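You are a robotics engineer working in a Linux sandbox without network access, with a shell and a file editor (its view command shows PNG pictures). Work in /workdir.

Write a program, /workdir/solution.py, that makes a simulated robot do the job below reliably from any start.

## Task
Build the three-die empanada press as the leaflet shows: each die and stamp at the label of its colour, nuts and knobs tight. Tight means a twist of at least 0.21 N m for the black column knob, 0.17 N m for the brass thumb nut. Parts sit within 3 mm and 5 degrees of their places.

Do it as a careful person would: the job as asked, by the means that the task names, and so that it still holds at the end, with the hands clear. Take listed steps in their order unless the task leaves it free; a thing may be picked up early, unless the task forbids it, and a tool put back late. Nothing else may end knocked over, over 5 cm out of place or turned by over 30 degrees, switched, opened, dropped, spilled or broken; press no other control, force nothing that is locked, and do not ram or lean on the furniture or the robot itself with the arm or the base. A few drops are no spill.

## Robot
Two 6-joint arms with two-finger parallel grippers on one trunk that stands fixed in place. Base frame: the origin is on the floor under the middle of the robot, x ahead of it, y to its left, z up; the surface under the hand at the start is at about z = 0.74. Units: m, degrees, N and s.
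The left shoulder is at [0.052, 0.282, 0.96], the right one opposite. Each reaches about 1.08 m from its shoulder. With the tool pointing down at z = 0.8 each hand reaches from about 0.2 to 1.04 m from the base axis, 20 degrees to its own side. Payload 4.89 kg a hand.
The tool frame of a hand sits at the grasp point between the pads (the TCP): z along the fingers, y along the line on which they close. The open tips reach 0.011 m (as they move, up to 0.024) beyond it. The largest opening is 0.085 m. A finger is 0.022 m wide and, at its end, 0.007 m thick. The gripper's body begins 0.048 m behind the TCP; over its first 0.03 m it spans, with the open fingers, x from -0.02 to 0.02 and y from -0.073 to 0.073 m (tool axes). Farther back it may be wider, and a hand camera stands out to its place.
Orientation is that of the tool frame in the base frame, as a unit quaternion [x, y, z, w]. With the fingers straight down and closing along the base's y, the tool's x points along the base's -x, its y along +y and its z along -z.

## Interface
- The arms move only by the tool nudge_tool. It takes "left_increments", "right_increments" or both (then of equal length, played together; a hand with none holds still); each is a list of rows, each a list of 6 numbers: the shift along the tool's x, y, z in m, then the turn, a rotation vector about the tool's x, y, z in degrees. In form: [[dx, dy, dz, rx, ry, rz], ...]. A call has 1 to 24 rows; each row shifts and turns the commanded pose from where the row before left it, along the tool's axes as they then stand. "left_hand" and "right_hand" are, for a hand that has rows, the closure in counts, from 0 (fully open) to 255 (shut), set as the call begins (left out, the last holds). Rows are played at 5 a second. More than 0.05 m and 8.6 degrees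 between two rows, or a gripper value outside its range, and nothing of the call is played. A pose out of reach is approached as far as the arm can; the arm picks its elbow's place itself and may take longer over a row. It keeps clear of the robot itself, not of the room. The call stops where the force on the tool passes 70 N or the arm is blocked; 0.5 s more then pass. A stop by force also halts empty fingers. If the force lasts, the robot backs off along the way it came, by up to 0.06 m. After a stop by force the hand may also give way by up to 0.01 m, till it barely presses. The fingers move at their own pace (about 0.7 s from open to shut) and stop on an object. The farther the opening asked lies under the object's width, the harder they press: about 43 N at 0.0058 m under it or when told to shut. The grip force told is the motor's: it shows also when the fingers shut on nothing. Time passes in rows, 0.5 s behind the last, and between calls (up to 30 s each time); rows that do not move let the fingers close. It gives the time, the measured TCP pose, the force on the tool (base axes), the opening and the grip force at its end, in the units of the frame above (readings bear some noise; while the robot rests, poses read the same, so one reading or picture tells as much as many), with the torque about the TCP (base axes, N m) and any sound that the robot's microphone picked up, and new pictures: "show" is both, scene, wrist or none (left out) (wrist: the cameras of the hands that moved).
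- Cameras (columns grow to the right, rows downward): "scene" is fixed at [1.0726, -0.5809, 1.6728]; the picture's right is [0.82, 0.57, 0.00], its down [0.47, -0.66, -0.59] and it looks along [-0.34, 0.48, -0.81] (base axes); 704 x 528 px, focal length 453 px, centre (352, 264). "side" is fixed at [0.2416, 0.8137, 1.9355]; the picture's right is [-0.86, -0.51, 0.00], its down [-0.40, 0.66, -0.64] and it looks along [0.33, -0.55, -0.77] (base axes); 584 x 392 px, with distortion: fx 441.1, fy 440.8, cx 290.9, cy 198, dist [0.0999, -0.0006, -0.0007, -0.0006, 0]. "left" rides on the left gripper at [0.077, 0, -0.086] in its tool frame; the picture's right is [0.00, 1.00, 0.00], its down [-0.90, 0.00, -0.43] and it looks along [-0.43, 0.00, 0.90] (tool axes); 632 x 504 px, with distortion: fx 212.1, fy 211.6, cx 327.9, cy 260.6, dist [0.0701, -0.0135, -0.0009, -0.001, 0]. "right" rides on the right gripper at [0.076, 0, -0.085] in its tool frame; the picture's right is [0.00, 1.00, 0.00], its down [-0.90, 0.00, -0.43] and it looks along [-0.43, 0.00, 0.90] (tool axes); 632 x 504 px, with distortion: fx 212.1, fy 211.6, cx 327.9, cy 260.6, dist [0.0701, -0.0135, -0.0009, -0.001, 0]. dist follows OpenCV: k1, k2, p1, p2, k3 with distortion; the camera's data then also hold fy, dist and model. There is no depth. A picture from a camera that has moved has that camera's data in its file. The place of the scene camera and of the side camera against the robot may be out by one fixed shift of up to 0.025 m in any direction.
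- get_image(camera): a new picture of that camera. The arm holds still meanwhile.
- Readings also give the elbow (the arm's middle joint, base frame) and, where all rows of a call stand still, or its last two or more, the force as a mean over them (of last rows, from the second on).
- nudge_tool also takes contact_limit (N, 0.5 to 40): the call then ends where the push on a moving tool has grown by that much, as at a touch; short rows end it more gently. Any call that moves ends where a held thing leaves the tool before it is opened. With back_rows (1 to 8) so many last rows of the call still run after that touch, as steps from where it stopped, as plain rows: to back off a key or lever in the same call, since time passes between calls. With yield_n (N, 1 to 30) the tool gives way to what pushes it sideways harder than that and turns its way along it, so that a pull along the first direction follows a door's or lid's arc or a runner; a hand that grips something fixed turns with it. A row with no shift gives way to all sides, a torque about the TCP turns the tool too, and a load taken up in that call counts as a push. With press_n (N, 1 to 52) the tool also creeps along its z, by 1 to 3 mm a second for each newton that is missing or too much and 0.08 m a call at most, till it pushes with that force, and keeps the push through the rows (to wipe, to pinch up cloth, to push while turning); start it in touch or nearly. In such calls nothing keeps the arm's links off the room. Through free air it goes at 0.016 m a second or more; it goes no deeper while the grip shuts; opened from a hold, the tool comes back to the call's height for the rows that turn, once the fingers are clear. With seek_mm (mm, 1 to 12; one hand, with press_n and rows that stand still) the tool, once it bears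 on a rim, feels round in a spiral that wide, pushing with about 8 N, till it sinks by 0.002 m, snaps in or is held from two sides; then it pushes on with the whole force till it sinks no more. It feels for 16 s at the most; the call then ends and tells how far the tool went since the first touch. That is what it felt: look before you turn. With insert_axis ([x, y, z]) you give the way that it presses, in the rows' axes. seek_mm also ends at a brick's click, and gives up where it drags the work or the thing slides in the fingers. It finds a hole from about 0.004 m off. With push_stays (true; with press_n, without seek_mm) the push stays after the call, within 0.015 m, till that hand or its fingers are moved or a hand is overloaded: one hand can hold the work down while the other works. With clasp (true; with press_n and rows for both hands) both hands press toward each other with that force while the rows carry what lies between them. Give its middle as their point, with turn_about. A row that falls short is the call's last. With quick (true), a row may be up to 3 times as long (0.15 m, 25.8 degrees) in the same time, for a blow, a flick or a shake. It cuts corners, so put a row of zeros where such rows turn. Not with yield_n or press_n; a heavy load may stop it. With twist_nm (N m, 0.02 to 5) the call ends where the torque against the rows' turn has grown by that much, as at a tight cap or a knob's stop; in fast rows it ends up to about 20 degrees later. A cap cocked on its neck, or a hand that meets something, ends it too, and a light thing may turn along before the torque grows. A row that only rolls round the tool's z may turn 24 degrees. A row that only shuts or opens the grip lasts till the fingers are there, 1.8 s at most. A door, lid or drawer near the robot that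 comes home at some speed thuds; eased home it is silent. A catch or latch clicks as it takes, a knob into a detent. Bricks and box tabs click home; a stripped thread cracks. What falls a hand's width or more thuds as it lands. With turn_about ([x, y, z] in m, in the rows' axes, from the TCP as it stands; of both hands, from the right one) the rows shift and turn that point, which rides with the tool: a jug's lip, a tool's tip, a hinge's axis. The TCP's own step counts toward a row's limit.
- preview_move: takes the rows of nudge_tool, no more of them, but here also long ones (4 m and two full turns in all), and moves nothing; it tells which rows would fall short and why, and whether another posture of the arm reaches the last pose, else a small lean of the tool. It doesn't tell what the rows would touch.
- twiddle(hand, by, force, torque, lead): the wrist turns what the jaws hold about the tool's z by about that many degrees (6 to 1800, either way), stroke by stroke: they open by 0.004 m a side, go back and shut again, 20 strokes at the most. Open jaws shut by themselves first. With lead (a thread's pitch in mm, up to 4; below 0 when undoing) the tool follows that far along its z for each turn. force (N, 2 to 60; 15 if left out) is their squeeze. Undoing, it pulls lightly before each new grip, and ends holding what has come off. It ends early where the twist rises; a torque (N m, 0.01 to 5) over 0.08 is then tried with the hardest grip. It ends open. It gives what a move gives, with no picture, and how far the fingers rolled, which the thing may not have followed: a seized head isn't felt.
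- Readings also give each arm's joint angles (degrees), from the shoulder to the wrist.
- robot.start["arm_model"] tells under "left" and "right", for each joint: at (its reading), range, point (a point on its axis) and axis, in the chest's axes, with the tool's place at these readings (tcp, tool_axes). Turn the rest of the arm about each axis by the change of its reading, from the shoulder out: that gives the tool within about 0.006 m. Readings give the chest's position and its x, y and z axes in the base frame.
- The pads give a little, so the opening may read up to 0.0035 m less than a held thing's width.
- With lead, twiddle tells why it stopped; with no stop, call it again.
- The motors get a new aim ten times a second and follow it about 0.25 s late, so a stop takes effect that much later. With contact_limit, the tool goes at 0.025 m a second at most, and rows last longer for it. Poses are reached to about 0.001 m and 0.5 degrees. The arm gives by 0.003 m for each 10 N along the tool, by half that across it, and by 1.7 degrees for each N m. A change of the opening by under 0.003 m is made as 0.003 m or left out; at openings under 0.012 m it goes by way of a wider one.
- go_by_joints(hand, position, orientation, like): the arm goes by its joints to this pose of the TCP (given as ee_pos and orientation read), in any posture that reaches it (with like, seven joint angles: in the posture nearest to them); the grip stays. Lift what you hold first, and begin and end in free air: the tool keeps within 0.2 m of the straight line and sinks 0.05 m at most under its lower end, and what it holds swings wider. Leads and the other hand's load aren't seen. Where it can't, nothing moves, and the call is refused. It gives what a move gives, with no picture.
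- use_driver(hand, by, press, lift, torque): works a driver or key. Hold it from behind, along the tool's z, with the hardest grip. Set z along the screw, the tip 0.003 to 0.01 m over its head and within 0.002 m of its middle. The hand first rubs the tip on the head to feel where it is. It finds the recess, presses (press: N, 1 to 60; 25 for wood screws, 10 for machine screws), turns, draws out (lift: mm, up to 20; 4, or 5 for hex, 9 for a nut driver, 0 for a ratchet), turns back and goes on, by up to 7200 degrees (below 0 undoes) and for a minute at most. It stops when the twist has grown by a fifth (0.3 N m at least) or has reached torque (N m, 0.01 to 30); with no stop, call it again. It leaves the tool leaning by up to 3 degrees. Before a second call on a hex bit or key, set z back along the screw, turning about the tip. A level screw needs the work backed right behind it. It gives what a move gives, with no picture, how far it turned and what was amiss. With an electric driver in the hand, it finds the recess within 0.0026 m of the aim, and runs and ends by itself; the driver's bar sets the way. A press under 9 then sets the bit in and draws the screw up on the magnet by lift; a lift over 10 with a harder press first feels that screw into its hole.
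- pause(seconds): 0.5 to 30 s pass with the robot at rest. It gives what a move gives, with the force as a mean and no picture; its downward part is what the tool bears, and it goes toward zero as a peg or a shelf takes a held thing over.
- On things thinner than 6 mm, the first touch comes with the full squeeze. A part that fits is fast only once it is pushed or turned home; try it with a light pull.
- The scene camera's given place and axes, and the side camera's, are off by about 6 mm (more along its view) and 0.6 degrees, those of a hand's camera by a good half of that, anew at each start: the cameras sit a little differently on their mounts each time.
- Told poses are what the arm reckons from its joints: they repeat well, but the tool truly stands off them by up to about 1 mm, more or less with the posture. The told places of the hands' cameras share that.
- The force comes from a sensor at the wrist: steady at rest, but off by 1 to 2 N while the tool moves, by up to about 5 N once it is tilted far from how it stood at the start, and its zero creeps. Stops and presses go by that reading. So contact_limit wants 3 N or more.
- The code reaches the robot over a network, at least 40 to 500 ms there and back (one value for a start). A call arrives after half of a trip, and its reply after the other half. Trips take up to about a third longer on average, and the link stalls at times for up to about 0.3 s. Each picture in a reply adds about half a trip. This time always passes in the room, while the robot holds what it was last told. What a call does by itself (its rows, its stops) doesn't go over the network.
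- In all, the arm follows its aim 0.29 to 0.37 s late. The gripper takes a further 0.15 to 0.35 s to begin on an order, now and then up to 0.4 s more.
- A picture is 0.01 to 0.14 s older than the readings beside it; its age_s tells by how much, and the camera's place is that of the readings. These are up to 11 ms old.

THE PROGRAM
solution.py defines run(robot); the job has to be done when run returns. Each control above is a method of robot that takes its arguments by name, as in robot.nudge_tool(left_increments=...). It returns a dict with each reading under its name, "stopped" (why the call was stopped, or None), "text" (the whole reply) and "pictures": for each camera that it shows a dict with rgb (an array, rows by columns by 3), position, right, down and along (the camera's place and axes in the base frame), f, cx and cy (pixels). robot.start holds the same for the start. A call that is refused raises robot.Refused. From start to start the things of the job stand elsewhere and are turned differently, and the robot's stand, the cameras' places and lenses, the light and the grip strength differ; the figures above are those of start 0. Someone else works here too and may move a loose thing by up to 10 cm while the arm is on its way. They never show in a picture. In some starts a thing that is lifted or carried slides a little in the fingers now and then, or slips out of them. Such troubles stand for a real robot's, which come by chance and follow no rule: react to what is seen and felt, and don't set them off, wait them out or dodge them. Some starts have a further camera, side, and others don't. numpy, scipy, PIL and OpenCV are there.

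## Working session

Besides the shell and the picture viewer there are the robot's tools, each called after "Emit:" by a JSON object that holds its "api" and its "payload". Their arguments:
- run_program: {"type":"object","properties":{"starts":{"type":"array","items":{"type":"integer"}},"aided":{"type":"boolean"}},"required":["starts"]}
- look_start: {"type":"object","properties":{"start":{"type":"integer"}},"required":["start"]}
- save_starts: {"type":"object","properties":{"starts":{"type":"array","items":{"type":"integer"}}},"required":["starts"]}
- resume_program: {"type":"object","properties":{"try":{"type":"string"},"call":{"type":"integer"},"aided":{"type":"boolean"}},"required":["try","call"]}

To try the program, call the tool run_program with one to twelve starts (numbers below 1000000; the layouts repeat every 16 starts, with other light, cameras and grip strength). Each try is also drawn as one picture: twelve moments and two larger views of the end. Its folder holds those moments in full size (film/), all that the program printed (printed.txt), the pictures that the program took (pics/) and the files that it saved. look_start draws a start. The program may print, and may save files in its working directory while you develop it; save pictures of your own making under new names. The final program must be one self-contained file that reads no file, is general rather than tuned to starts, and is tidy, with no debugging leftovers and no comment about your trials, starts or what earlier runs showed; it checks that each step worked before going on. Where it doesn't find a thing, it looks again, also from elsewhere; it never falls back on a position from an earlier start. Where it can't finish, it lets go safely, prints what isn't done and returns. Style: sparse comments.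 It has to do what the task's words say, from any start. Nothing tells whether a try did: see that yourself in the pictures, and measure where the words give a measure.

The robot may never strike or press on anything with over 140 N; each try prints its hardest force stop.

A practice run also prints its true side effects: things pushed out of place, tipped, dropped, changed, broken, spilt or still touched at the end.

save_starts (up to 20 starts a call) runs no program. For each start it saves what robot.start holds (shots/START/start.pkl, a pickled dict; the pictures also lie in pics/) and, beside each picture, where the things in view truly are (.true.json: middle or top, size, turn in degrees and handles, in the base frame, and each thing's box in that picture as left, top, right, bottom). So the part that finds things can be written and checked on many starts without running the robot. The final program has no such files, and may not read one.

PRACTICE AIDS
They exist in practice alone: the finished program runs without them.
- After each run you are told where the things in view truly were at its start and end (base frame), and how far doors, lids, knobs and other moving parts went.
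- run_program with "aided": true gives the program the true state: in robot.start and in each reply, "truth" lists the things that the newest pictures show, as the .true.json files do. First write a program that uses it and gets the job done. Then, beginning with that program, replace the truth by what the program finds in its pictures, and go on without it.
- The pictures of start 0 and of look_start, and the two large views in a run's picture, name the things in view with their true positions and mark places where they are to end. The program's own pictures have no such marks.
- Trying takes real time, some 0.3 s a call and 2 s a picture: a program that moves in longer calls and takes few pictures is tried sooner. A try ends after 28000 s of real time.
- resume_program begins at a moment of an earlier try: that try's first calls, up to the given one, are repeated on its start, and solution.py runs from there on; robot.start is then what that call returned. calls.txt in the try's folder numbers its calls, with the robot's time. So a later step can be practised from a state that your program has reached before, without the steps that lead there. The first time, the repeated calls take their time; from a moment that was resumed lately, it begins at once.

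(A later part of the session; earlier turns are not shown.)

```bash
cd /workdir; cat src/f_job.py
```

```text
# ---------------------------------------------------------------- handling parts

class Handler:
    """Looks for parts, takes them and puts them into their seats."""

    def __init__(self, robot):
        self.link = Link(robot)
        self.arms = [Arm(self.link, 'left'), Arm(self.link, 'right')]
        self.room = Room(self.arms)
        self.handled = None

    def note(self, *words):
        pass

    def partner(self, arm):
        return self.arms[arm is self.arms[0]]

    def go(self, arm, goal, opening=None, alone=True, **options):
        """Moves to a pose by a free way; the last stretch is felt for where it passes close to something."""
        room = self.room
        if alone:
            self.park(self.partner(arm))
        arm.trim()
        path = self.route(arm, goal, max(arm.opening, opening or 0))
        width, load = arm.opening if opening is None else opening, room.load(arm.held, arm.in_hand)
        close = []
        while len(path) > 1 and room.free(arm, path[-1], width, room.others(), 8 * MM, 8 * MM, load) is None:
            close.insert(0, path.pop())
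        if not close:
            return arm.move(path, opening=opening, quick=not arm.held, **options)
        arm.move(path, opening=opening, quick=not arm.held)
        return arm.move(close, contact_limit=9, **options)

    def route(self, arm, goal, opening):
        """A free way to the goal; if there is no direct one, the hand is drawn in towards the shoulder first."""
        for start in self.room.departures(arm, opening):
            first, last = (arm.drawn_in(T, 0.12, 0.05) for T in (start, goal))
            detours = [[], [first], [last], [first, last]]
            if not arm.held and not arm.flipped:
                detours += [[self.resting(arm)], [first, self.resting(arm), last]]
            for detour in detours:
                stops = [start, *detour, goal]
                legs = [self.room.way(arm, a, b, opening, arm.held, arm.in_hand) for a, b in zip(stops, stops[1:])]
                if all(legs):
                    return sum(legs, [] if start is arm.aim else [start])
        raise Failed(f'no free way for the {arm.name} arm')

    def resting(self, arm):
        q = joints_for(arm.side, pose([0.47, 0.68 * arm.side, 1.08], tool_axes(40 * arm.side, 10, 0)))
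        q[6] = np.clip(arm.read('joint angles')[6], -165, 165)
        return arm_at(arm.side, q)[0]

    def park(self, arm):
        if not arm.parked:
            self.go(arm, self.resting(arm), alone=False)
            arm.parked = True

    def look_from(self, arm, point, heading, lean, spin, **options):
        """A view from about this pose, or None where the arm cannot get there."""
        for back, swing in itertools.product((0, 0.03), (0, 10, 20, -10, 30, -20)):
            T = pose(np.array(point) - [back, 0, 0], tool_axes(heading + swing * arm.side, lean, spin))
            if arm.reaches(T) and self.room.free(arm, T, WIDE, self.room.others(), 0.015, 0.022) is not None:
                return self.go(arm, T, WIDE if arm.opening < 0.08 else None, look=True, **options)
        return None

    def look_around(self, centre, size):
        options = [(*self.room.viewpoints(arm, centre, size), arm) for arm in self.arms]
        poses, _, arm = max(options, key=lambda o: o[1] - 0.3 * o[2].parked)
        views = []
        for T in poses:
            with contextlib.suppress(Failed):
                views.append(self.go(arm, T, WIDE if arm.opening < 0.08 else None, look=True))
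        return views

    # ------------------------------------------------------------ survey

    def survey(self):
        room, views = self.room, {arm: [] for arm in self.arms}
        room.table, room.base, room.parts, room.leaflets = TABLE_Z + 0.055, None, [], []
        for arm in self.arms:
            arm.mount[:] = 0

        def look(arm, *where, **options):
            view = self.look_from(arm, *where, **options)
            if view:
                views[arm].append(view)

        def all_views():
            return [view for arm in self.arms for view in views[arm]]

        for x, lean in ((0.72, 12), (0.8, 25)):
            for arm, y in itertools.product(self.arms, (0.2, 0.48)):
                look(arm, [x, 0.03 + y * arm.side, 1.0], 0, lean, 0, alone=False)
                arm.parked = True
            found = find_base(all_views(), TABLE_Z)
            if found:
                break
        else:
            raise Failed('the base of the press is not in sight')
        base, room.flavours = found
        room.base = Part('base', base, fitted=True)
        room.leaflets = [Part('leaflet', base @ pose([x, 0.08, 0]) @ SIDEWAYS) for x in (-0.12, 0.12)]
        facing = yaw_of(base) + 90
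        for arm in self.arms:
            for across, back, z, heading, lean, spin in (
                    (0.06, 0.07, 0.14, 0, 25, 0), (0.11, 0.04, 0.16, 0, 20, -90), (0.08, 0.11, 0.105, 10, 45, 180),
                    (-0.04, 0.12, 0.105, -8, 45, 180)):
                look(arm, apply(base, [-across * arm.side, -back, z]), facing + heading * arm.side, lean,
                     spin * arm.side)
            near = Plane(views[arm][2:], base[2, 3] + SHAPES['base'].top, base[:2, 3] - 0.2, base[:2, 3] + 0.2)
            room.base.T = rough = calibrate(views[arm], find_labels(near, base)[1], room.flavours, 5 * MM)
            spots = apply(rough, [[x * arm.side, -0.018, SHAPES['base'].top] for x in STATIONS[1::-1]])
            felt = shifted(rough, UP * self.touch(arm, spots, 6 * MM))
            self.note('rough', rough[:3, 3] / MM, (felt - rough)[2, 3] / MM)
            for y in (0.2, 0.46):
                look(arm, [base[0, 3] - 0.27, 0.03 + y * arm.side, 0.97], 15 * arm.side, 25, 180)
            arm.parked = True
            arm.frames['base'] = calibrate(views[arm], felt, room.flavours, 0)
            self.note('cal', arm.name, arm.frames['base'][:3, 3] / MM, yaw_of(arm.frames['base']),
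                      arm.mount[:3] / MM, np.degrees(arm.mount[3:]))
        a, b = (arm.frames['base'] for arm in self.arms)
        room.base.T = between(a, b, 1, 90)[0]
        room.base.T[:3, 3] = (a + b)[:3, 3] / 2
        room.table = room.base.T[2, 3]
        room.mark_bench(*find_bench(all_views(), room.base.T))
        room.parts = detect(STOCK, all_views(), room.table, room.others())
        for x, y in ((0.62, 0.33), (0.82, 0.42), (0.66, 0.08), (0.62, 0.55)):
            missing = self.missing()
            if not missing:
                break
            self.note('missing', missing)
            for arm in self.arms:
                look(arm, [x, 0.03 + y * arm.side, 0.93], 10 * arm.side, 35, 180)
            room.parts += detect(missing, all_views(), room.table, room.others())
        for arm in self.arms:
            arm.parked = False

    def missing(self):
        left = {kind: count - sum(p.kind == kind for p in self.room.parts) for kind, count in STOCK.items()}
        return {kind: count for kind, count in left.items() if count}

    # ------------------------------------------------------------ keeping track

    def still_there(self, part, views, reaches=(7, 4, 2.5, 1.5)):
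        """Updates the pose of a loose part. Returns whether it lies about where it was."""
        T, share, count = fit(part.shape, part.T, views, lying_freely(part), self.room.others(part), reaches)
        self.note('refit', part, (T - part.T)[:2, 3] / MM, wrap(yaw_of(T) - yaw_of(part.T)), share, count)
        close = apart(T, part.T) < 5 * MM and abs(wrap(yaw_of(T) - yaw_of(part.T))) < 6
        if close:
            part.lost = share < (0.2 if part.faint else {'spring': 0.35, 'bar': 0.55, 'platen': 0.55}.get(part.kind, 0.45))
        else:
            part.lost = share < 0.55 or (share < 0.75 and not could_be(part.kind, tint_of(part.shape, T, views)))
        stayed = close and not part.lost
        part.squared &= stayed
        if not part.lost:
            part.T = T
        return stayed

    def neighbours_stayed(self, part, view):
        """Whether the loose parts around this one are still where the plan took them to be."""
        stayed = True
        for other in self.room.others(part):
            if other.fitted or other.lost or apart(other.T, part.T) > 0.17 + other.shape.radius / 2:
                continue
            points = apply(other.T, np.vstack([other.shape.face, other.shape.corners]))
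            if view.shows(points, self.room.others(other)).mean() < 0.85:
                continue
            share = fit(other.shape, other.T, [view], leeway((3, 3, 0), (0, 0, 2 * bool(other.shape.period))),
                        self.room.others(other))[1]
            if share < 0.36:
                self.note('neighbour', other, share)
                stayed = False
                with contextlib.suppress(Failed):
                    self.find_again(other)
        return stayed

    def read_shank(self, part):
        """Finds how the square shank under a stamp's head is turned."""
        arm = self.arms[int(part.T[1, 3] < 0)]
        views = [self.look_from(arm, part.T[:3, 3] + 0.062 * UP, heading * arm.side, 35, 0)
                 for heading in (-40, -12, 16)]
        views = [view for view in views if view]
        if not views or not self.still_there(part, views) and part.lost:
            return
        spread = leeway((0.4, 0.4, 0.4), (0, 0, 8))
        fits = [fit(SHAPES['shank'], part.T @ pose(R=rz(a)), views, spread, self.room.others(part), (2.5, 1.5, 1.5))
                for a in range(0, 90, 9)]
        T = pose(part.T[:3, 3], max(fits, key=lambda f: f[1])[0][:3, :3])
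        T, share, count = fit(SHAPES['shank'], T, views, spread, self.room.others(part), (1.5, 1.5, 1.5))
        self.note('shank', part, wrap(yaw_of(T), 90), share, count)
        part.T, part.squared = pose(part.T[:3, 3], T[:3, :3]), share > 0.35

    def find_again(self, part, seat=None):
        """Looks for a part that is not where it was, first nearby and then all over the table."""
        part.lost, part.squared = True, False
        search, best = Search(part, self.room, seat), (0.9, None, None)
        for near, guesses, views in self.closer_looks(part, search):
            merit, T = search.identify(views, near, guesses)
            self.note('identify', part, near / MM, len(views), merit, *(() if T is None else (T[:3, 3] / MM, tilt_of(T))))
            if merit > best[0]:
                best = merit, T, views
            if merit > 1.12:
                break
        _, T, views = best
        if T is None:
            raise Failed(f'the {part} is not in sight')
        part.faint = np.linalg.norm(apply(T, part.shape.centre) - part.centre) < 4 * MM
        part.T, part.lost = T, False
        if tilt_of(T) < 6 and part.corners[:, 2].min() < self.room.table + 4 * MM:
            level = pose(np.r_[part.centre[:2], self.room.table], rz(yaw_of(T)))
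            if part.corners[:, 2].max() < self.room.table + part.shape.height + 4 * MM:
                part.T = fit(part.shape, level, views, lying_freely(Part(part.kind, level)), search.known)[0]

    def closer_looks(self, part, search):
        """Follows up one lead after another. Gives its spot, its likely poses and views from all round it."""
        last, views, tried = part.centre[:2], [], []
        sides = sorted(self.arms, key=lambda a: -a.side * last[1])
        nearby = [(sides[0], np.clip(last[0] - 0.16, 0.55, 0.82), last[1] + dy) for dy in (0, 0.13, -0.13)]
        far = [(arm, x, 0.03 + y * arm.side) for arm in sides
               for x, y in ((0.6, 0.12), (0.6, 0.48), (0.85, 0.42), (0.85, 0.12))]
        for stands, low, high in ((nearby, last - 0.25, last + 0.25), (far, BENCH_LOW, BENCH_HIGH)):
            for arm, x, y in stands:
                with contextlib.suppress(Failed):
                    views += filter(None, [self.look_from(arm, [x, y, 0.96], 10 * arm.side, 25, 180)])
            for near, guesses in search.leads(list(views), low, high) if views else ():
                if all(np.linalg.norm(near - spot) > 0.015 for spot in tried):
                    tried.append(near)
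                    close = self.look_around(near, part.shape.radius / 2 if part.shape.radius > 0.06 else 0)
                    views += close[::2]
                    if len(close) > 1:
                        yield near, guesses, close

    def check_hold(self, arm, view):
        """Measures how the part sits in the fingers. Returns whether that is about as it was taken to."""
        part = arm.held
        T = view.tool @ arm.in_hand
        closing = view.tool[:3, 1]
        axes = rz(math.degrees(math.atan2(closing[1], closing[0])) - 90)
        twist = {'pad': 3, 'platen': 2}.get(part.kind, 0.3 if part.shape.period else 0)
        spread = leeway((3, 0.4, 1.5), (0.5, 2, twist))
        seen, share, count = fit(part.shape, T, [view], spread, close=True, axes=axes)
        first = share
        if share < 0.56:
            pads = apply(view.tool, UP * (tip_reach(arm.opening) - 8 * MM))
            tilts = (0, -5, 5, -11, 11) if part.shape.period else (0,)
            turns = {'pad': (0, -8, 8), 'platen': np.arange(-18, 19, 1.5)}.get(part.kind, (0,))
            for x, tilt, turn in itertools.product((0, -4, 4, -8, 8) if len(turns) < 4 else (0,), tilts, turns):
                seed = moved(T, leeway((x, 0, 0), (0, tilt, turn)), pads, axes)
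                other = fit(part.shape, seed, [view], spread, close=True, axes=axes)
                if other[1] > max(share, first + 0.15) and other[2] > 0.6 * count:
                    seen, share = other[:2]
        self.note('hold', part, (seen - T)[:3, 3] @ axes / MM, np.degrees(rotvec((seen @ inverse(T))[:3, :3])) @ axes,
                  first, share, count)
        if share < 0.35 and count > 12:
            raise Failed(f'the {part} does not sit in the fingers as it should')
        if share < 0.45:
            return True
        if tilt_of(seen) < 2.5:
            seen = turned(seen, rz(yaw_of(seen)) @ seen[:3, :3].T, apply(seen, part.shape.centre))
        arm.in_hand = inverse(view.tool) @ seen
        return np.linalg.norm(apply(seen, part.shape.corners) - apply(T, part.shape.corners), axis=1).max() < 5 * MM

    # ------------------------------------------------------------ taking and leaving

    def take(self, part, seat):
        """Brings the part into a hand that can reach the seat. Returns that arm and the part's target pose;
        there is no arm where the part has fallen into its seat."""
        for arm in self.arms:
            if arm.held:
                self.put_aside(arm)
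        if self.handled and self.handled.lost and self.handled is not part:
            with contextlib.suppress(Failed):
                self.find_again(self.handled)
        for _ in range(14):
            self.handled = part
            if part.lost:
                self.find_again(part, seat)
            if seat.holds(part.T):
                return None, seat.T
            ready = not self.room.astray(part)
            if ready and part.kind == 'stamp' and not part.squared:
                self.read_shank(part)
                ready = part.squared
            if part.lost:
                continue
            plan = self.room.plan(part, seat) if ready else None
            if plan is None:
                self.set_right(part)
                continue
            grip, target, direct = plan
            self.note('plan', part, grip.family, grip.heading, 'direct' if direct else target[:2, 3])
            if self.pick(part, grip):
                if direct:
                    return grip.arm, target
                self.set_down(grip.arm, target)
        raise Failed(f'the {part} could not be taken')

    def set_right(self, part):
        """One step towards having the part upright on bare table: it is moved, or else a loose part in the way."""
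        neighbours = [p for p in self.room.others(part) if not p.fitted and clash(p, part, 0.045)]
        for one in [part] + sorted(neighbours, key=lambda p: -depth_in([p], [part.centre])):
            plan = self.room.righting(one)
            if plan:
                grip, T = plan
                self.note('right', one, tilt_of(one.T), grip.arm.name, grip.cost, 180 - tilt_of(one.T @ grip.G), T[:3, 3] / MM, tilt_of(T))
                if self.pick(one, grip):
                    self.set_down(grip.arm, T)
                    one.lost = True
                if one.lost and one is not part:
                    self.find_again(one)
                return
        raise Failed(f'no hand gets at the {part} as it lies')

    def pick(self, part, grip):
        """Grasps the part, unless a last look shows that it or a neighbour has moved."""
        self.handled, T = part, self.viewpoint(part, grip)
        roomy = self.room.free(grip.arm, T, WIDE, self.room.others(), 5 * MM) is not None
        view = self.go(grip.arm, T, WIDE if roomy else grip.opening, look=True)
        if self.still_there(part, [view]) and self.neighbours_stayed(part, view):
            self.grasp(part, grip)
        return grip.arm.held is part

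    def viewpoint(self, part, grip):
        """A pose over the grip, stood up where the camera would otherwise see the part from the side."""
        T = shifted(part.T @ grip.G, UP * 0.045)
        if T[2, 0] < -0.1:
            upright = T @ pose(R=ry(-math.degrees(math.asin(T[2, 0]))))
            if self.room.free(grip.arm, upright, WIDE, self.room.others(), 0.01) is not None:
                return upright
        return T

    def grasp(self, part, grip):
        arm, goal = grip.arm, part.T @ grip.G
        top = part.corners[:, 2].max()
        ready = shifted(goal, UP * np.clip(top - goal[2, 3] + 0.032, 0.012, 0.04))
        arm.move([shifted(goal, UP * 0.045), ready], opening=grip.opening)
        if arm.feel(arm.trimmed(goal), 6, 4.5 * MM) and arm.tool[2, 3] > goal[2, 3] + 3 * MM:
            arm.move([shifted(goal, UP * 0.05)])
            raise Failed(f'the fingers met something above the {part}')
        arm.move([], opening=SHUT)
        self.note('grasp', part, (arm.tool - goal)[:3, 3] / MM, arm.opening / MM, arm.read('finger_force'))
        if not -4 * MM < arm.opening - grip.width < 2.5 * MM or arm.opening < 2 * MM:
            arm.move([shifted(goal, UP * 0.05)], opening=grip.opening)
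            raise Failed(f'the fingers missed the {part}')
        arm.held, arm.held_width, arm.in_hand = part, arm.opening, inverse(arm.tool) @ part.T
        arm.in_hand[1, 3], part.turned, part.faint = inverse(grip.G)[1, 3], 0.0, False

    def let_go(self, arm, rise=0.04, **options):
        part, arm.held = arm.held, None
        part.T = arm.tool @ arm.in_hand
        return arm.move(between(arm.aim, shifted(arm.aim, UP * rise), 0.015, 8),
                        opening=min(WIDE, arm.held_width + 10 * MM), **options)

    def set_down(self, arm, T):
        part, goal = arm.held, T @ inverse(arm.in_hand)
        self.go(arm, shifted(goal, UP * 0.016))
        arm.feel(shifted(goal, -UP * 2 * MM), 4, 2 * MM)
        self.let_go(arm)
        part.squared = False
        if tilt_of(T) < 1:
            part.T = pose(np.r_[part.T[:2, 3], self.room.table], rz(yaw_of(part.T)))

    def put_aside(self, arm):
        """Stands the held part on the nearest free spot of the table, or lets go as low over it as the hand can."""
        room, part, now = self.room, arm.held, arm.tool @ arm.in_hand
        grip = Grip(arm, inverse(arm.in_hand), arm.held_width, 0)
        spots = [T for T in room.vacant(now[:2, 3]) if room.has_room(part, T, 0.03, 'collar')]
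        for lift, spot, swing in itertools.product((0, 0.012, 0.04, 0.09), spots[:300:2], (0, 25, -25, 60, -60, 120, -120)):
            T = spot @ pose(UP * lift, rz(yaw_of(now) + swing))
            if arm.reaches(T @ grip.G) and room.has_room(part, T) and any(room.rated([grip], T, part, 8 * MM, 3 * MM)):
                if room.carries(part, grip, now, T):
                    return self.set_down(arm, T)
        raise Failed(f'there is no spot for the {part}')

    def locate_platen(self, arm, views, doubt):
        """Measures where the platen, which has play on its columns, sits as this arm reckons it."""
        platen = next(p for p in self.room.parts if p.kind == 'platen')
        T = arm.frames.get('platen', arm.frames['base']) @ pose(UP * PLATEN_Z)
        others = self.room.others(platen)
        if arm.held:
            others.append(Part(arm.held.kind, views[0].tool @ arm.in_hand))
        seen, share, count = fit(platen.shape, T, views, leeway((doubt, doubt, doubt / 3), (0, 0, doubt / 3)), others,
                                 (2.5, 1.5, 1.5))
        self.note('platen', arm.name, (seen - T)[:3, 3] / MM, wrap(yaw_of(seen) - yaw_of(T)), share, count)
        arm.frames['platen'] = (seen if share > 0.5 and count > 40 else T) @ pose(-UP * PLATEN_Z)

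    def reckoned(self, arm, seat, planned):
        """A planned pose in a seat, as this arm reckons it."""
        return arm.frames[seat.support] @ inverse(self.room.base.T) @ planned

    def insert(self, arm, seat, planned):
        """Lowers the held part into its seat."""
        part, target = arm.held, functools.partial(self.reckoned, arm, seat, planned)

        def above(height):
            return shifted(target() @ inverse(arm.in_hand), UP * height)

        for search in (4, 7):
            view = self.go(arm, above(seat.entry + 12 * MM), look=not arm.flipped)
            for _ in range(3):
                if not view or self.check_hold(arm, view):
                    break
                if self.room.free(arm, above(seat.release + 2 * MM), arm.opening, self.room.others(), 0) is None:
                    raise Failed(f'the {part} has slid too far in the fingers')
                view = arm.move(between(arm.aim, above(seat.entry + 12 * MM), 3 * MM, 1), look=True)
            if view and seat.support == 'platen':
                self.locate_platen(arm, [view], 0.5)
            arm.move([arm.trimmed(above(seat.entry + 5 * MM))], contact_limit=9)
            if apart(arm.tool, arm.aim) > 0.35 * MM:
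                arm.move([arm.trimmed(above(seat.entry + 3 * MM), 0.7)])
            arm.trim(0.5)
            if self.sink(arm, seat, target(), search) < seat.sure:
                return
            arm.move([above(seat.entry + 12 * MM)])
        raise Failed(f'the {part} did not go in')

    def sink(self, arm, seat, target, search):
        """Goes down, and feels for the way in where the part stands on a rim. Returns the gap that is left."""
        def gap():
            return (arm.tool @ arm.in_hand - target)[2, 3]

        before, seeks = 1.0, 0
        while gap() > seat.release + seat.slack and seeks < 2:
            sinking, before = gap() < before - 1.5 * MM, gap()
            if sinking and not seat.entry - 1.5 * MM < before < seat.entry + MM:
                goal = shifted(arm.aim, -UP * (before - (seat.release or -1.5 * MM)))
                arm.feel(goal, 5, (4 if before > 0.025 else 2) * MM)
                self.note('down', gap() / MM, (arm.tool @ arm.in_hand - target)[:2, 3] / MM, arm.force)
            else:
                arm.play([], rest=2, press_n=8, seek_mm=search, insert_axis=arm.down_axis())
                self.note('seek', gap() / MM, (arm.tool @ arm.in_hand - target)[:2, 3] / MM, arm.force)
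                seeks += 1
        return gap()

    def sits(self, part, target, view):
        """Whether the picture shows the part at the target."""
        spread = leeway((2, 2, 3), (3, 3, 3 if part.shape.period else 0))
        T, share, count = fit(part.shape, target, [view], spread, self.room.others(part))
        self.note('inspect', part, (T - target)[:3, 3] / MM, tilt_of(T), wrap(yaw_of(T) - yaw_of(target)), share, count)
        return share > 0.45 and apart(T, target) < 4.5 * MM and tilt_of(T) < 5

    def confirm(self, arm, part, target, view=None):
        """Makes sure that a part sits in its place, looking from elsewhere too."""
        if view and self.sits(part, target, view):
            return
        for swing in (20, -20):
            view = self.look_from(arm, target[:3, 3] + UP * (part.shape.height + 0.05),
                                  yaw_of(self.room.base.T) + 90 + swing, 45, 180)
            if view and self.sits(part, target, view):
                return
        raise Failed(f'the {part} is not in its place')

    def touch(self, arm, points, doubt=3 * MM, force=4):
        """Presses on one of the points with the shut finger tips. Returns how far above it they came to rest."""
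        options, depth = [], doubt + force * 0.9 * MM
        for point, swing, (lean, spin, cost) in itertools.product(points, range(-60, 61, 10), STANCES):
            goal = pads_at(point, swing, lean, spin, SHUT)
            q = arm.joints(shifted(goal, -UP * depth))
            if q is not None and q[3] > 15:
                strain = max(0, 35 - q[3]) / 15 + np.abs(q - arm.read('joint angles')).max() / 60
                options.append((cost + strain, goal))
        for _, goal in sorted(options, key=lambda o: o[0]):
            if self.room.free(arm, shifted(goal, UP * 0.01), SHUT, self.room.others(), 7.5 * MM, -1) is not None:
                break
        else:
            raise Failed('the finger tips cannot get to the spot')
        self.go(arm, shifted(goal, UP * (doubt + 8 * MM)), SHUT)
        if not arm.feel(shifted(goal, -UP * depth), force, 2 * MM, rest=1):
            arm.move([shifted(goal, UP * 0.03)])
            raise Failed('the finger tips felt nothing')
        height = arm.tool[2, 3] - goal[2, 3]
        self.note('touch', height / MM, arm.force)
        arm.move([shifted(goal, UP * 0.03)])
        return height
```

```bash
cd /workdir; cat src/f_more.py src/g_steps.py
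```

```text
# ---------------------------------------------------------------- turning knobs and nuts

class Strokes:
    """One hand that turns a knob or a nut clockwise, lets go, and goes back for the next stroke."""

    def __init__(self, part, T, grips, travel, pitch):
        self.part, self.T, self.travel, self.run_down = part, T, travel, 360 * travel / pitch
        self.arm, self.grip, self.span = grips[0].arm, grips[0], 8.0 * (len(grips) - 1)
        self.marks = np.linspace(0, self.span, math.ceil(self.span / 20) + 1)
        self.zero = np.zeros(len(self.marks))

    def at(self, angle, further=0.0):
        sunk = self.travel * min(1.0, (self.part.turned + further) / self.run_down)
        return shifted(spun(self.T @ self.grip.G, -angle, self.T[:3, 3]), -UP * sunk)

    def angle(self):
        return self.span / 2 - wrap(yaw_of(self.arm.tool @ inverse(self.at(0))) + self.span / 2)

    def twist(self):
        arm = self.arm
        moment = arm.read('moment') + np.cross(arm.tool[:3, 3] - self.T[:3, 3], arm.read('wrist_force'))
        return moment[2] - np.interp(self.angle(), self.marks, self.zero)

    def take_zero(self):
        """The sensor's zero shifts with the posture, so it is read along the stroke with the fingers open."""
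        readings = []
        for angle in self.marks[::-1]:
            self.arm.move([self.at(angle)], rest=1)
            readings.insert(0, self.twist())
        self.zero = np.array(readings)

    def go_back(self):
        angle = self.angle()
        self.part.turned += angle
        self.arm.move([self.at(a) for a in np.r_[np.arange(angle, 0, -16)[1:], 0]], opening=self.grip.opening,
                      quick=True, rest=1)
        self.arm.trim()
        self.zero += 0.5 * self.twist()

    def turn(self, needed):
        """One stroke. Returns whether it met resistance."""
        rise = (self.zero - np.minimum.accumulate(self.zero)).max()
        stopped = self.arm.play([self.at(a, a) for a in np.arange(8, self.span + 1, 8)], opening=SHUT,
                                twist_nm=0.85 * needed + rise)
        self.note('turn', self.part.turned, self.angle(), self.twist(), self.arm.opening / MM, bool(stopped))
        if abs(self.arm.opening - self.grip.width) > 5 * MM:
            self.part.fitted = False
            raise Failed(f'the {self.part} is not between the fingers')
        return bool(stopped) or self.twist() > 0.8 * needed

    def tighten(self, needed):
        """Turns in small steps, reading the twist at rest. Returns the twist that was reached at least twice."""
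        twists = [0.0]
        for angle in np.arange(3, min(self.span, 70), 3):
            self.arm.play([self.at(angle)], opening=SHUT if angle == 3 else None, rest=1)
            twists.append(self.twist())
            if min(twists[-2:]) > 1.9 * needed or angle > 20 and max(twists) < 0.6 * needed:
                break
        self.note('creep', self.part.turned, np.round(twists, 2), self.arm.opening / MM)
        return np.sort(twists)[-2]

    def run(self, needed):
        """Goes on until the part is tight, or has had far more turns than its thread needs. Weak fingers slip
        before the twist is far above the needed one; then it has to be reached in three grips running."""
        firm = 0
        for _ in range(math.ceil((max(0, self.run_down - self.part.turned) + 900) / self.span) + 8):
            if not firm:
                resisted = self.turn(needed)
                self.go_back()
                if self.part.turned < self.run_down * (0.7 if resisted else 1.05):
                    continue
            twist = self.tighten(needed)
            firm = firm + 1 if twist > 1.2 * needed else 0
            if twist > 1.8 * needed or firm == 3:
                return True
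            self.go_back()
        return False


class Fitter(Handler):
    """Also turns knobs and nuts, and passes the bar from hand to hand."""

    def screw(self, part, seat, travel, pitch, needed):
        """Runs a knob or a nut down its thread and tightens it."""
        grips = self.room.stroke(part, shifted(seat.T, -UP * travel))
        arm = grips[0].arm
        T = arm.frames[seat.support] @ seat.local
        strokes = Strokes(part, T, grips, travel, pitch)
        strokes.note = self.note
        self.go(arm, shifted(strokes.at(strokes.span), UP * 0.03), strokes.grip.opening)
        arm.feel(arm.trimmed(strokes.at(strokes.span)), 6)
        strokes.take_zero()
        self.note('stroke', arm.name, strokes.span, strokes.grip.G[2, 2], np.round(strokes.zero, 2))
        try:
            tight = strokes.run(needed)
        finally:
            arm.move([shifted(arm.aim, UP * 0.04)], opening=strokes.grip.opening)
        if not tight:
            raise Failed(f'the {part} did not come tight')
        part.T, T = shifted(seat.T, -UP * travel), shifted(T, -UP * travel)
        if self.touch(arm, apply(T, [UP * part.shape.height]), 7 * MM) > 2.5 * MM:
            raise Failed(f'the {part} has not gone all the way down')

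    # ------------------------------------------------------------ from hand to hand

    def level_grip(self, arm, seat):
        """A level grip on the faces of the bar, for a press too far away to reach from above."""
        options = []
        for swing in (0, 12, -12, 24, -24):
            G = pose([0, 8 * MM, 5 * MM], tool_axes(90 + swing, 90, -90 * arm.side))
            G = G @ pose(-UP * tip_reach(10 * MM))
            q = [joints_for(arm.side, shifted(seat.T @ G, UP * z), True) for z in (0.01, 0.06)]
            if all(j is not None and j[3] > 20 for j in q):
                options.append((abs(swing) / 24 + abs(q[0][5] + 90) / 30, G))
        return min(options, key=lambda o: o[0], default=None)

    def hand_over(self, part, seat):
        """Has one hand pick the bar up by its end and give it to the other one, whose wrist is turned over."""
        room = self.room
        takers = [(arm, self.level_grip(arm, seat)) for arm in self.arms]
        takers = sorted((t for t in takers if t[1]), key=lambda t: t[1][0] + t[0].side * part.T[1, 3] / 0.1)
        if not takers:
            raise Failed(f'no hand reaches the place of the {part}')
        taker, (_, G) = takers[0]
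        giver = self.partner(taker)
        meeting = Seat(room, part.kind, 'base', (0, 0, 0), 0, 0, period=180,
                       grips=[((-60 * giver.side, 0), 1.5, 24, (90 - 90 * giver.side,), 0)])
        meeting.arms = [giver]
        meeting.T = pose([min(0.8, room.base.T[0, 3] - 0.17), 0, room.table + 0.125], room.base.T[:3, :3])
        _, T = self.take(part, meeting)
        for _ in range(2):
            self.check_hold(giver, self.go(giver, T @ inverse(giver.in_hand), look=True))
        giver.move([giver.trimmed(T @ inverse(giver.in_hand))])
        between_arms = taker.frames['base'] @ inverse(giver.frames['base'])
        goal = between_arms @ meeting.T @ G
        taker.change_wrist(self.level_rest(taker), True)
        room.block_with(giver)
        self.go(taker, goal @ pose(-0.06 * UP), 0.035, alone=False)
        room.blocker = None
        if taker.feel(taker.trimmed(goal), 5, 5 * MM):
            raise Failed(f'the fingers met the {part} in passing it over')
        taker.move([], opening=SHUT)
        self.note('taken', taker.opening / MM, taker.force, giver.force)
        if not 6 * MM < taker.opening < 12.5 * MM:
            raise Failed(f'the fingers missed the {part}')
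        giver.held = None
        taker.held, taker.held_width, taker.in_hand = part, taker.opening, inverse(G)
        view = giver.move([shifted(giver.aim, UP * 0.06)], opening=0.05, look=True)
        T = inverse(between_arms) @ taker.tool @ taker.in_hand
        seen, share, count = fit(part.shape, T, [view], leeway((3, 3, 1), (0, 0, 3)), reaches=(6, 3, 1.5, 1.5))
        self.note('passed', (seen - T)[:3, 3] / MM, wrap(yaw_of(seen) - yaw_of(T)), share, count)
        if share > 0.45:
            taker.in_hand = inverse(taker.tool) @ between_arms @ shifted(seen, UP * (T - seen)[2, 3])
        room.block_with(taker)
        self.park(giver)
        room.blocker = None
        return taker

    def level_rest(self, arm):
        return pose([0.7, 0.42 * arm.side, 1.04], tool_axes(0, 90, -90 * arm.side))

    def right_wrist(self, arm):
        """Turns a wrist back that has been turned over."""
        if arm.flipped:
            self.go(arm, self.level_rest(arm), alone=False)
            arm.change_wrist(pose([0.62, 0.45 * arm.side, 1.05], tool_axes(0, 20, 0)), False)

# ---------------------------------------------------------------- the job

TIME_LIMIT = 6000


class Job(Fitter):
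    def seat(self, kind, support, x, y, z, **more):
        return Seat(self.room, kind, support, (x, y * MM, z * MM), **more)

    def choose(self, kind, colour=None):
        """A loose part of this kind; one that has not been seen yet counts as lost."""
        loose = [p for p in self.room.parts if p.kind == kind and not p.fitted and colour in (None, p.colour)]
        if not loose:
            loose = [Part(kind, shifted(self.room.base.T, [-0.17, 0, 0]), colour)]
            loose[0].lost = True
            self.room.parts += loose
        return max(loose, key=lambda p: (p is self.handled, not p.lost, p.T[1, 3]))

    def place(self, seat, colour=None, tamp=None):
        part = self.choose(seat.kind, colour)
        arm, planned = self.take(part, seat)
        view = None
        if arm:
            self.insert(arm, seat, planned)
            view = self.let_go(arm, look=True)
        self.settle(arm, part, seat, planned, tamp, view)
        return part

    def settle(self, arm, part, seat, planned, tamp, view=None):
        """Pushes a part home at the tamping point, if it has one, and makes sure that it sits in its place."""
        hand = arm or self.arms[int(planned[1, 3] < 0)]
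        target = self.reckoned(hand, seat, planned)
        part.T, part.fitted = planned, True
        try:
            if tamp:
                point = apply(target, np.array([tamp]) * MM)
                if all(self.touch(hand, point, 3 * MM + max(0, seat.release - 6.5 * MM), f) > 2.5 * MM for f in (6, 12)):
                    raise Failed(f'the {part} has not gone all the way down')
            if arm:
                self.confirm(arm, part, target, view)
        except Failed:
            part.fitted = False
            raise

    def die(self, k):
        if k == 1:
            seat = self.seat('die', 'base', STATIONS[k], 0, 18, entry=7, sure=8, release=6.5, period=360,
                             grips=SHALLOW_DIE_GRIP)
            self.place(seat, self.room.flavours[k], tamp=(0, -17, 20))
        else:
            self.place(self.seat('die', 'base', STATIONS[k], 0, 18, entry=7, sure=3.5, period=360), self.room.flavours[k])

    def pad(self, k):
        seat = self.seat('pad', 'base', STATIONS[k], 2.8, 27, entry=11, sure=9, release=6.5, period=360)
        self.place(seat, tamp=(0, 2, 12))

    def spring(self, k):
        self.place(self.seat('spring', 'base', COLUMNS[k], 0, 18, entry=85, sure=10))

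    def platen(self):
        self.place(self.seat('platen', 'base', 0, 0, PLATEN_Z / MM, entry=35, sure=8, slack=5, period=360))

    def collar(self, k):
        self.place(self.seat('collar', 'base', COLUMNS[k], 0, 83.5, entry=19.5, sure=10))

    def fasten(self, seat, travel, pitch, needed):
        started = [p for p in self.room.parts if p.kind == seat.kind and p.fitted and apart(p.T, seat.T) < 5 * MM]
        self.screw(started[0] if started else self.place(seat), seat, travel * MM, pitch * MM, needed)

    def knob(self, k):
        self.fasten(self.seat('knob', 'base', COLUMNS[k], 0, 99.5, entry=4, sure=2.4), 7, 1.25, 0.21)

    def find_platen(self):
        base = self.room.base.T
        for arm in sorted(self.arms, key=lambda a: a.parked):
            views = [self.look_from(arm, apply(base, [x * arm.side, -0.03, 0.165]), yaw_of(base) + 90, 45, 180)
                     for x in (-0.06, 0.02)]
            self.locate_platen(arm, [view for view in views if view], 1.5)

    def stamp(self, k):
        self.place(self.seat('stamp', 'platen', STATIONS[k], 0, 60, entry=22, sure=8, period=90), self.room.flavours[k])

    def bar(self):
        part = self.choose('bar')
        seat = self.seat('bar', 'platen', 0, 0, 94, entry=21, sure=8, period=180)
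        if part.lost:
            self.find_again(part, seat)
        arm = next((arm for arm in self.arms if arm.held is part), None)
        if not arm and (seat.holds(part.T) or self.room.finals(part, seat) and not CFG.get('handover')):
            self.place(seat)
            return
        seat = self.seat('bar', 'platen', 0, 0, 94, entry=21, sure=17, release=13.5)
        arm = arm or self.hand_over(part, seat)
        self.insert(arm, seat, seat.T)
        arm.held, part.T = None, seat.T
        arm.move([arm.aim @ pose(-0.004 * k * UP) for k in range(1, 11)], opening=15 * MM)
        self.right_wrist(arm)
        self.settle(arm, part, seat, seat.T, (0, 0, 10))

    def nut(self, k):
        self.fasten(self.seat('nut', 'platen', STUDS[k], 0, 111, entry=4, sure=2.4), 7, 1.0, 0.17)

    def steps(self):
        return ([('look the table over', self.survey, ())]
                + [(f'die {k + 1}', self.die, (k,)) for k in (0, 2, 1)]
                + [(f'pad {k + 1}', self.pad, (k,)) for k in range(3)]
                + [(f'spring {k + 1}', self.spring, (k,)) for k in range(2)]
                + [('platen', self.platen, ())]
                + [(f'collar {k + 1}', self.collar, (k,)) for k in range(2)]
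                + [(f'knob {k + 1}', self.knob, (k,)) for k in range(2)]
                + [('look at the platen', self.find_platen, ())]
                + [(f'stamp {k + 1}', self.stamp, (k,)) for k in range(3)]
                + [('bar', self.bar, ())]
                + [(f'nut {k + 1}', self.nut, (k,)) for k in range(2)])

    def recover(self, for_good=False):
        """Gets the hands empty and clear after a step has gone wrong. A wrist that is turned over cannot set
        its part down gently, and so keeps it for another try."""
        self.room.blocker = None
        for arm in sorted(self.arms, key=lambda a: a.held is not None):
            with contextlib.suppress(Failed):
                if arm.held and (for_good or not arm.flipped):
                    self.put_aside(arm)
                if not arm.held:
                    self.right_wrist(arm)
        if self.handled and not self.handled.fitted and all(arm.held is None for arm in self.arms):
            self.handled.lost = True

    def attempt(self, name, step, arguments):
        """Tries a step until it works. A slip is chance, and uses up less patience than any other trouble."""
        patience = 10
        while patience > 0 and self.link.reply['time'] < TIME_LIMIT:
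            try:
                step(*arguments)
                return True
            except Failed as trouble:
                print(f'{name}: {trouble}')
                self.note('TROUBLE', name, trouble)
                patience -= 1 if isinstance(trouble, Dropped) else 2
                self.recover()
        return False

    def build(self, first=0):
        steps = self.steps()[first:]
        while steps and self.attempt(*steps[0]):
            self.done(steps.pop(0)[0])
        self.recover(for_good=True)
        for arm in self.arms:
            with contextlib.suppress(Failed):
                self.park(arm)
        print('not done: ' + ', '.join(step[0] for step in steps) if steps else 'the press is built')

    def done(self, name):
        pass


def run(robot):
    Job(robot).build()
```

```bash
cd /workdir; awk 'length > 120 {print FILENAME":"FNR": "length}' src/*.py; python3 -m pyflakes --version; python3 -m pycodestyle --version; cat dev/ed.py; grep -n "note(" src/*.py | wc -l
```

```text
src/c_x_strays.py:68: 127
src/c_x_strays.py:76: 130
src/c_x_strays.py:96: 131
src/e_plan.py:79: 125
src/e_plan.py:125: 122
src/e_plan.py:269: 121
src/f_job.py:151: 123
src/f_job.py:200: 122
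src/f_job.py:306: 139
src/f_job.py:369: 124
src/g_steps.py:38: 121
src/g_steps.py:52: 122
def sub(p,a,b):
    p='/workdir/src/'+p+'.py' if '/' not in p else p
    s=open(p).read();assert s.count(a)==1,(p,s.count(a),a);open(p,'w').write(s.replace(a,b))
def cut(p,a,z,b):
    p='/workdir/src/'+p+'.py' if '/' not in p else p
    s=open(p).read();assert s.count(a)==1,(p,s.count(a),a);i=s.index(a);j=s.index(z,i+1) if z else len(s);open(p,'w').write(s[:i]+b+s[j:])
23
python3.13: No module named pyflakes
python3.13: No module named pycodestyle
```

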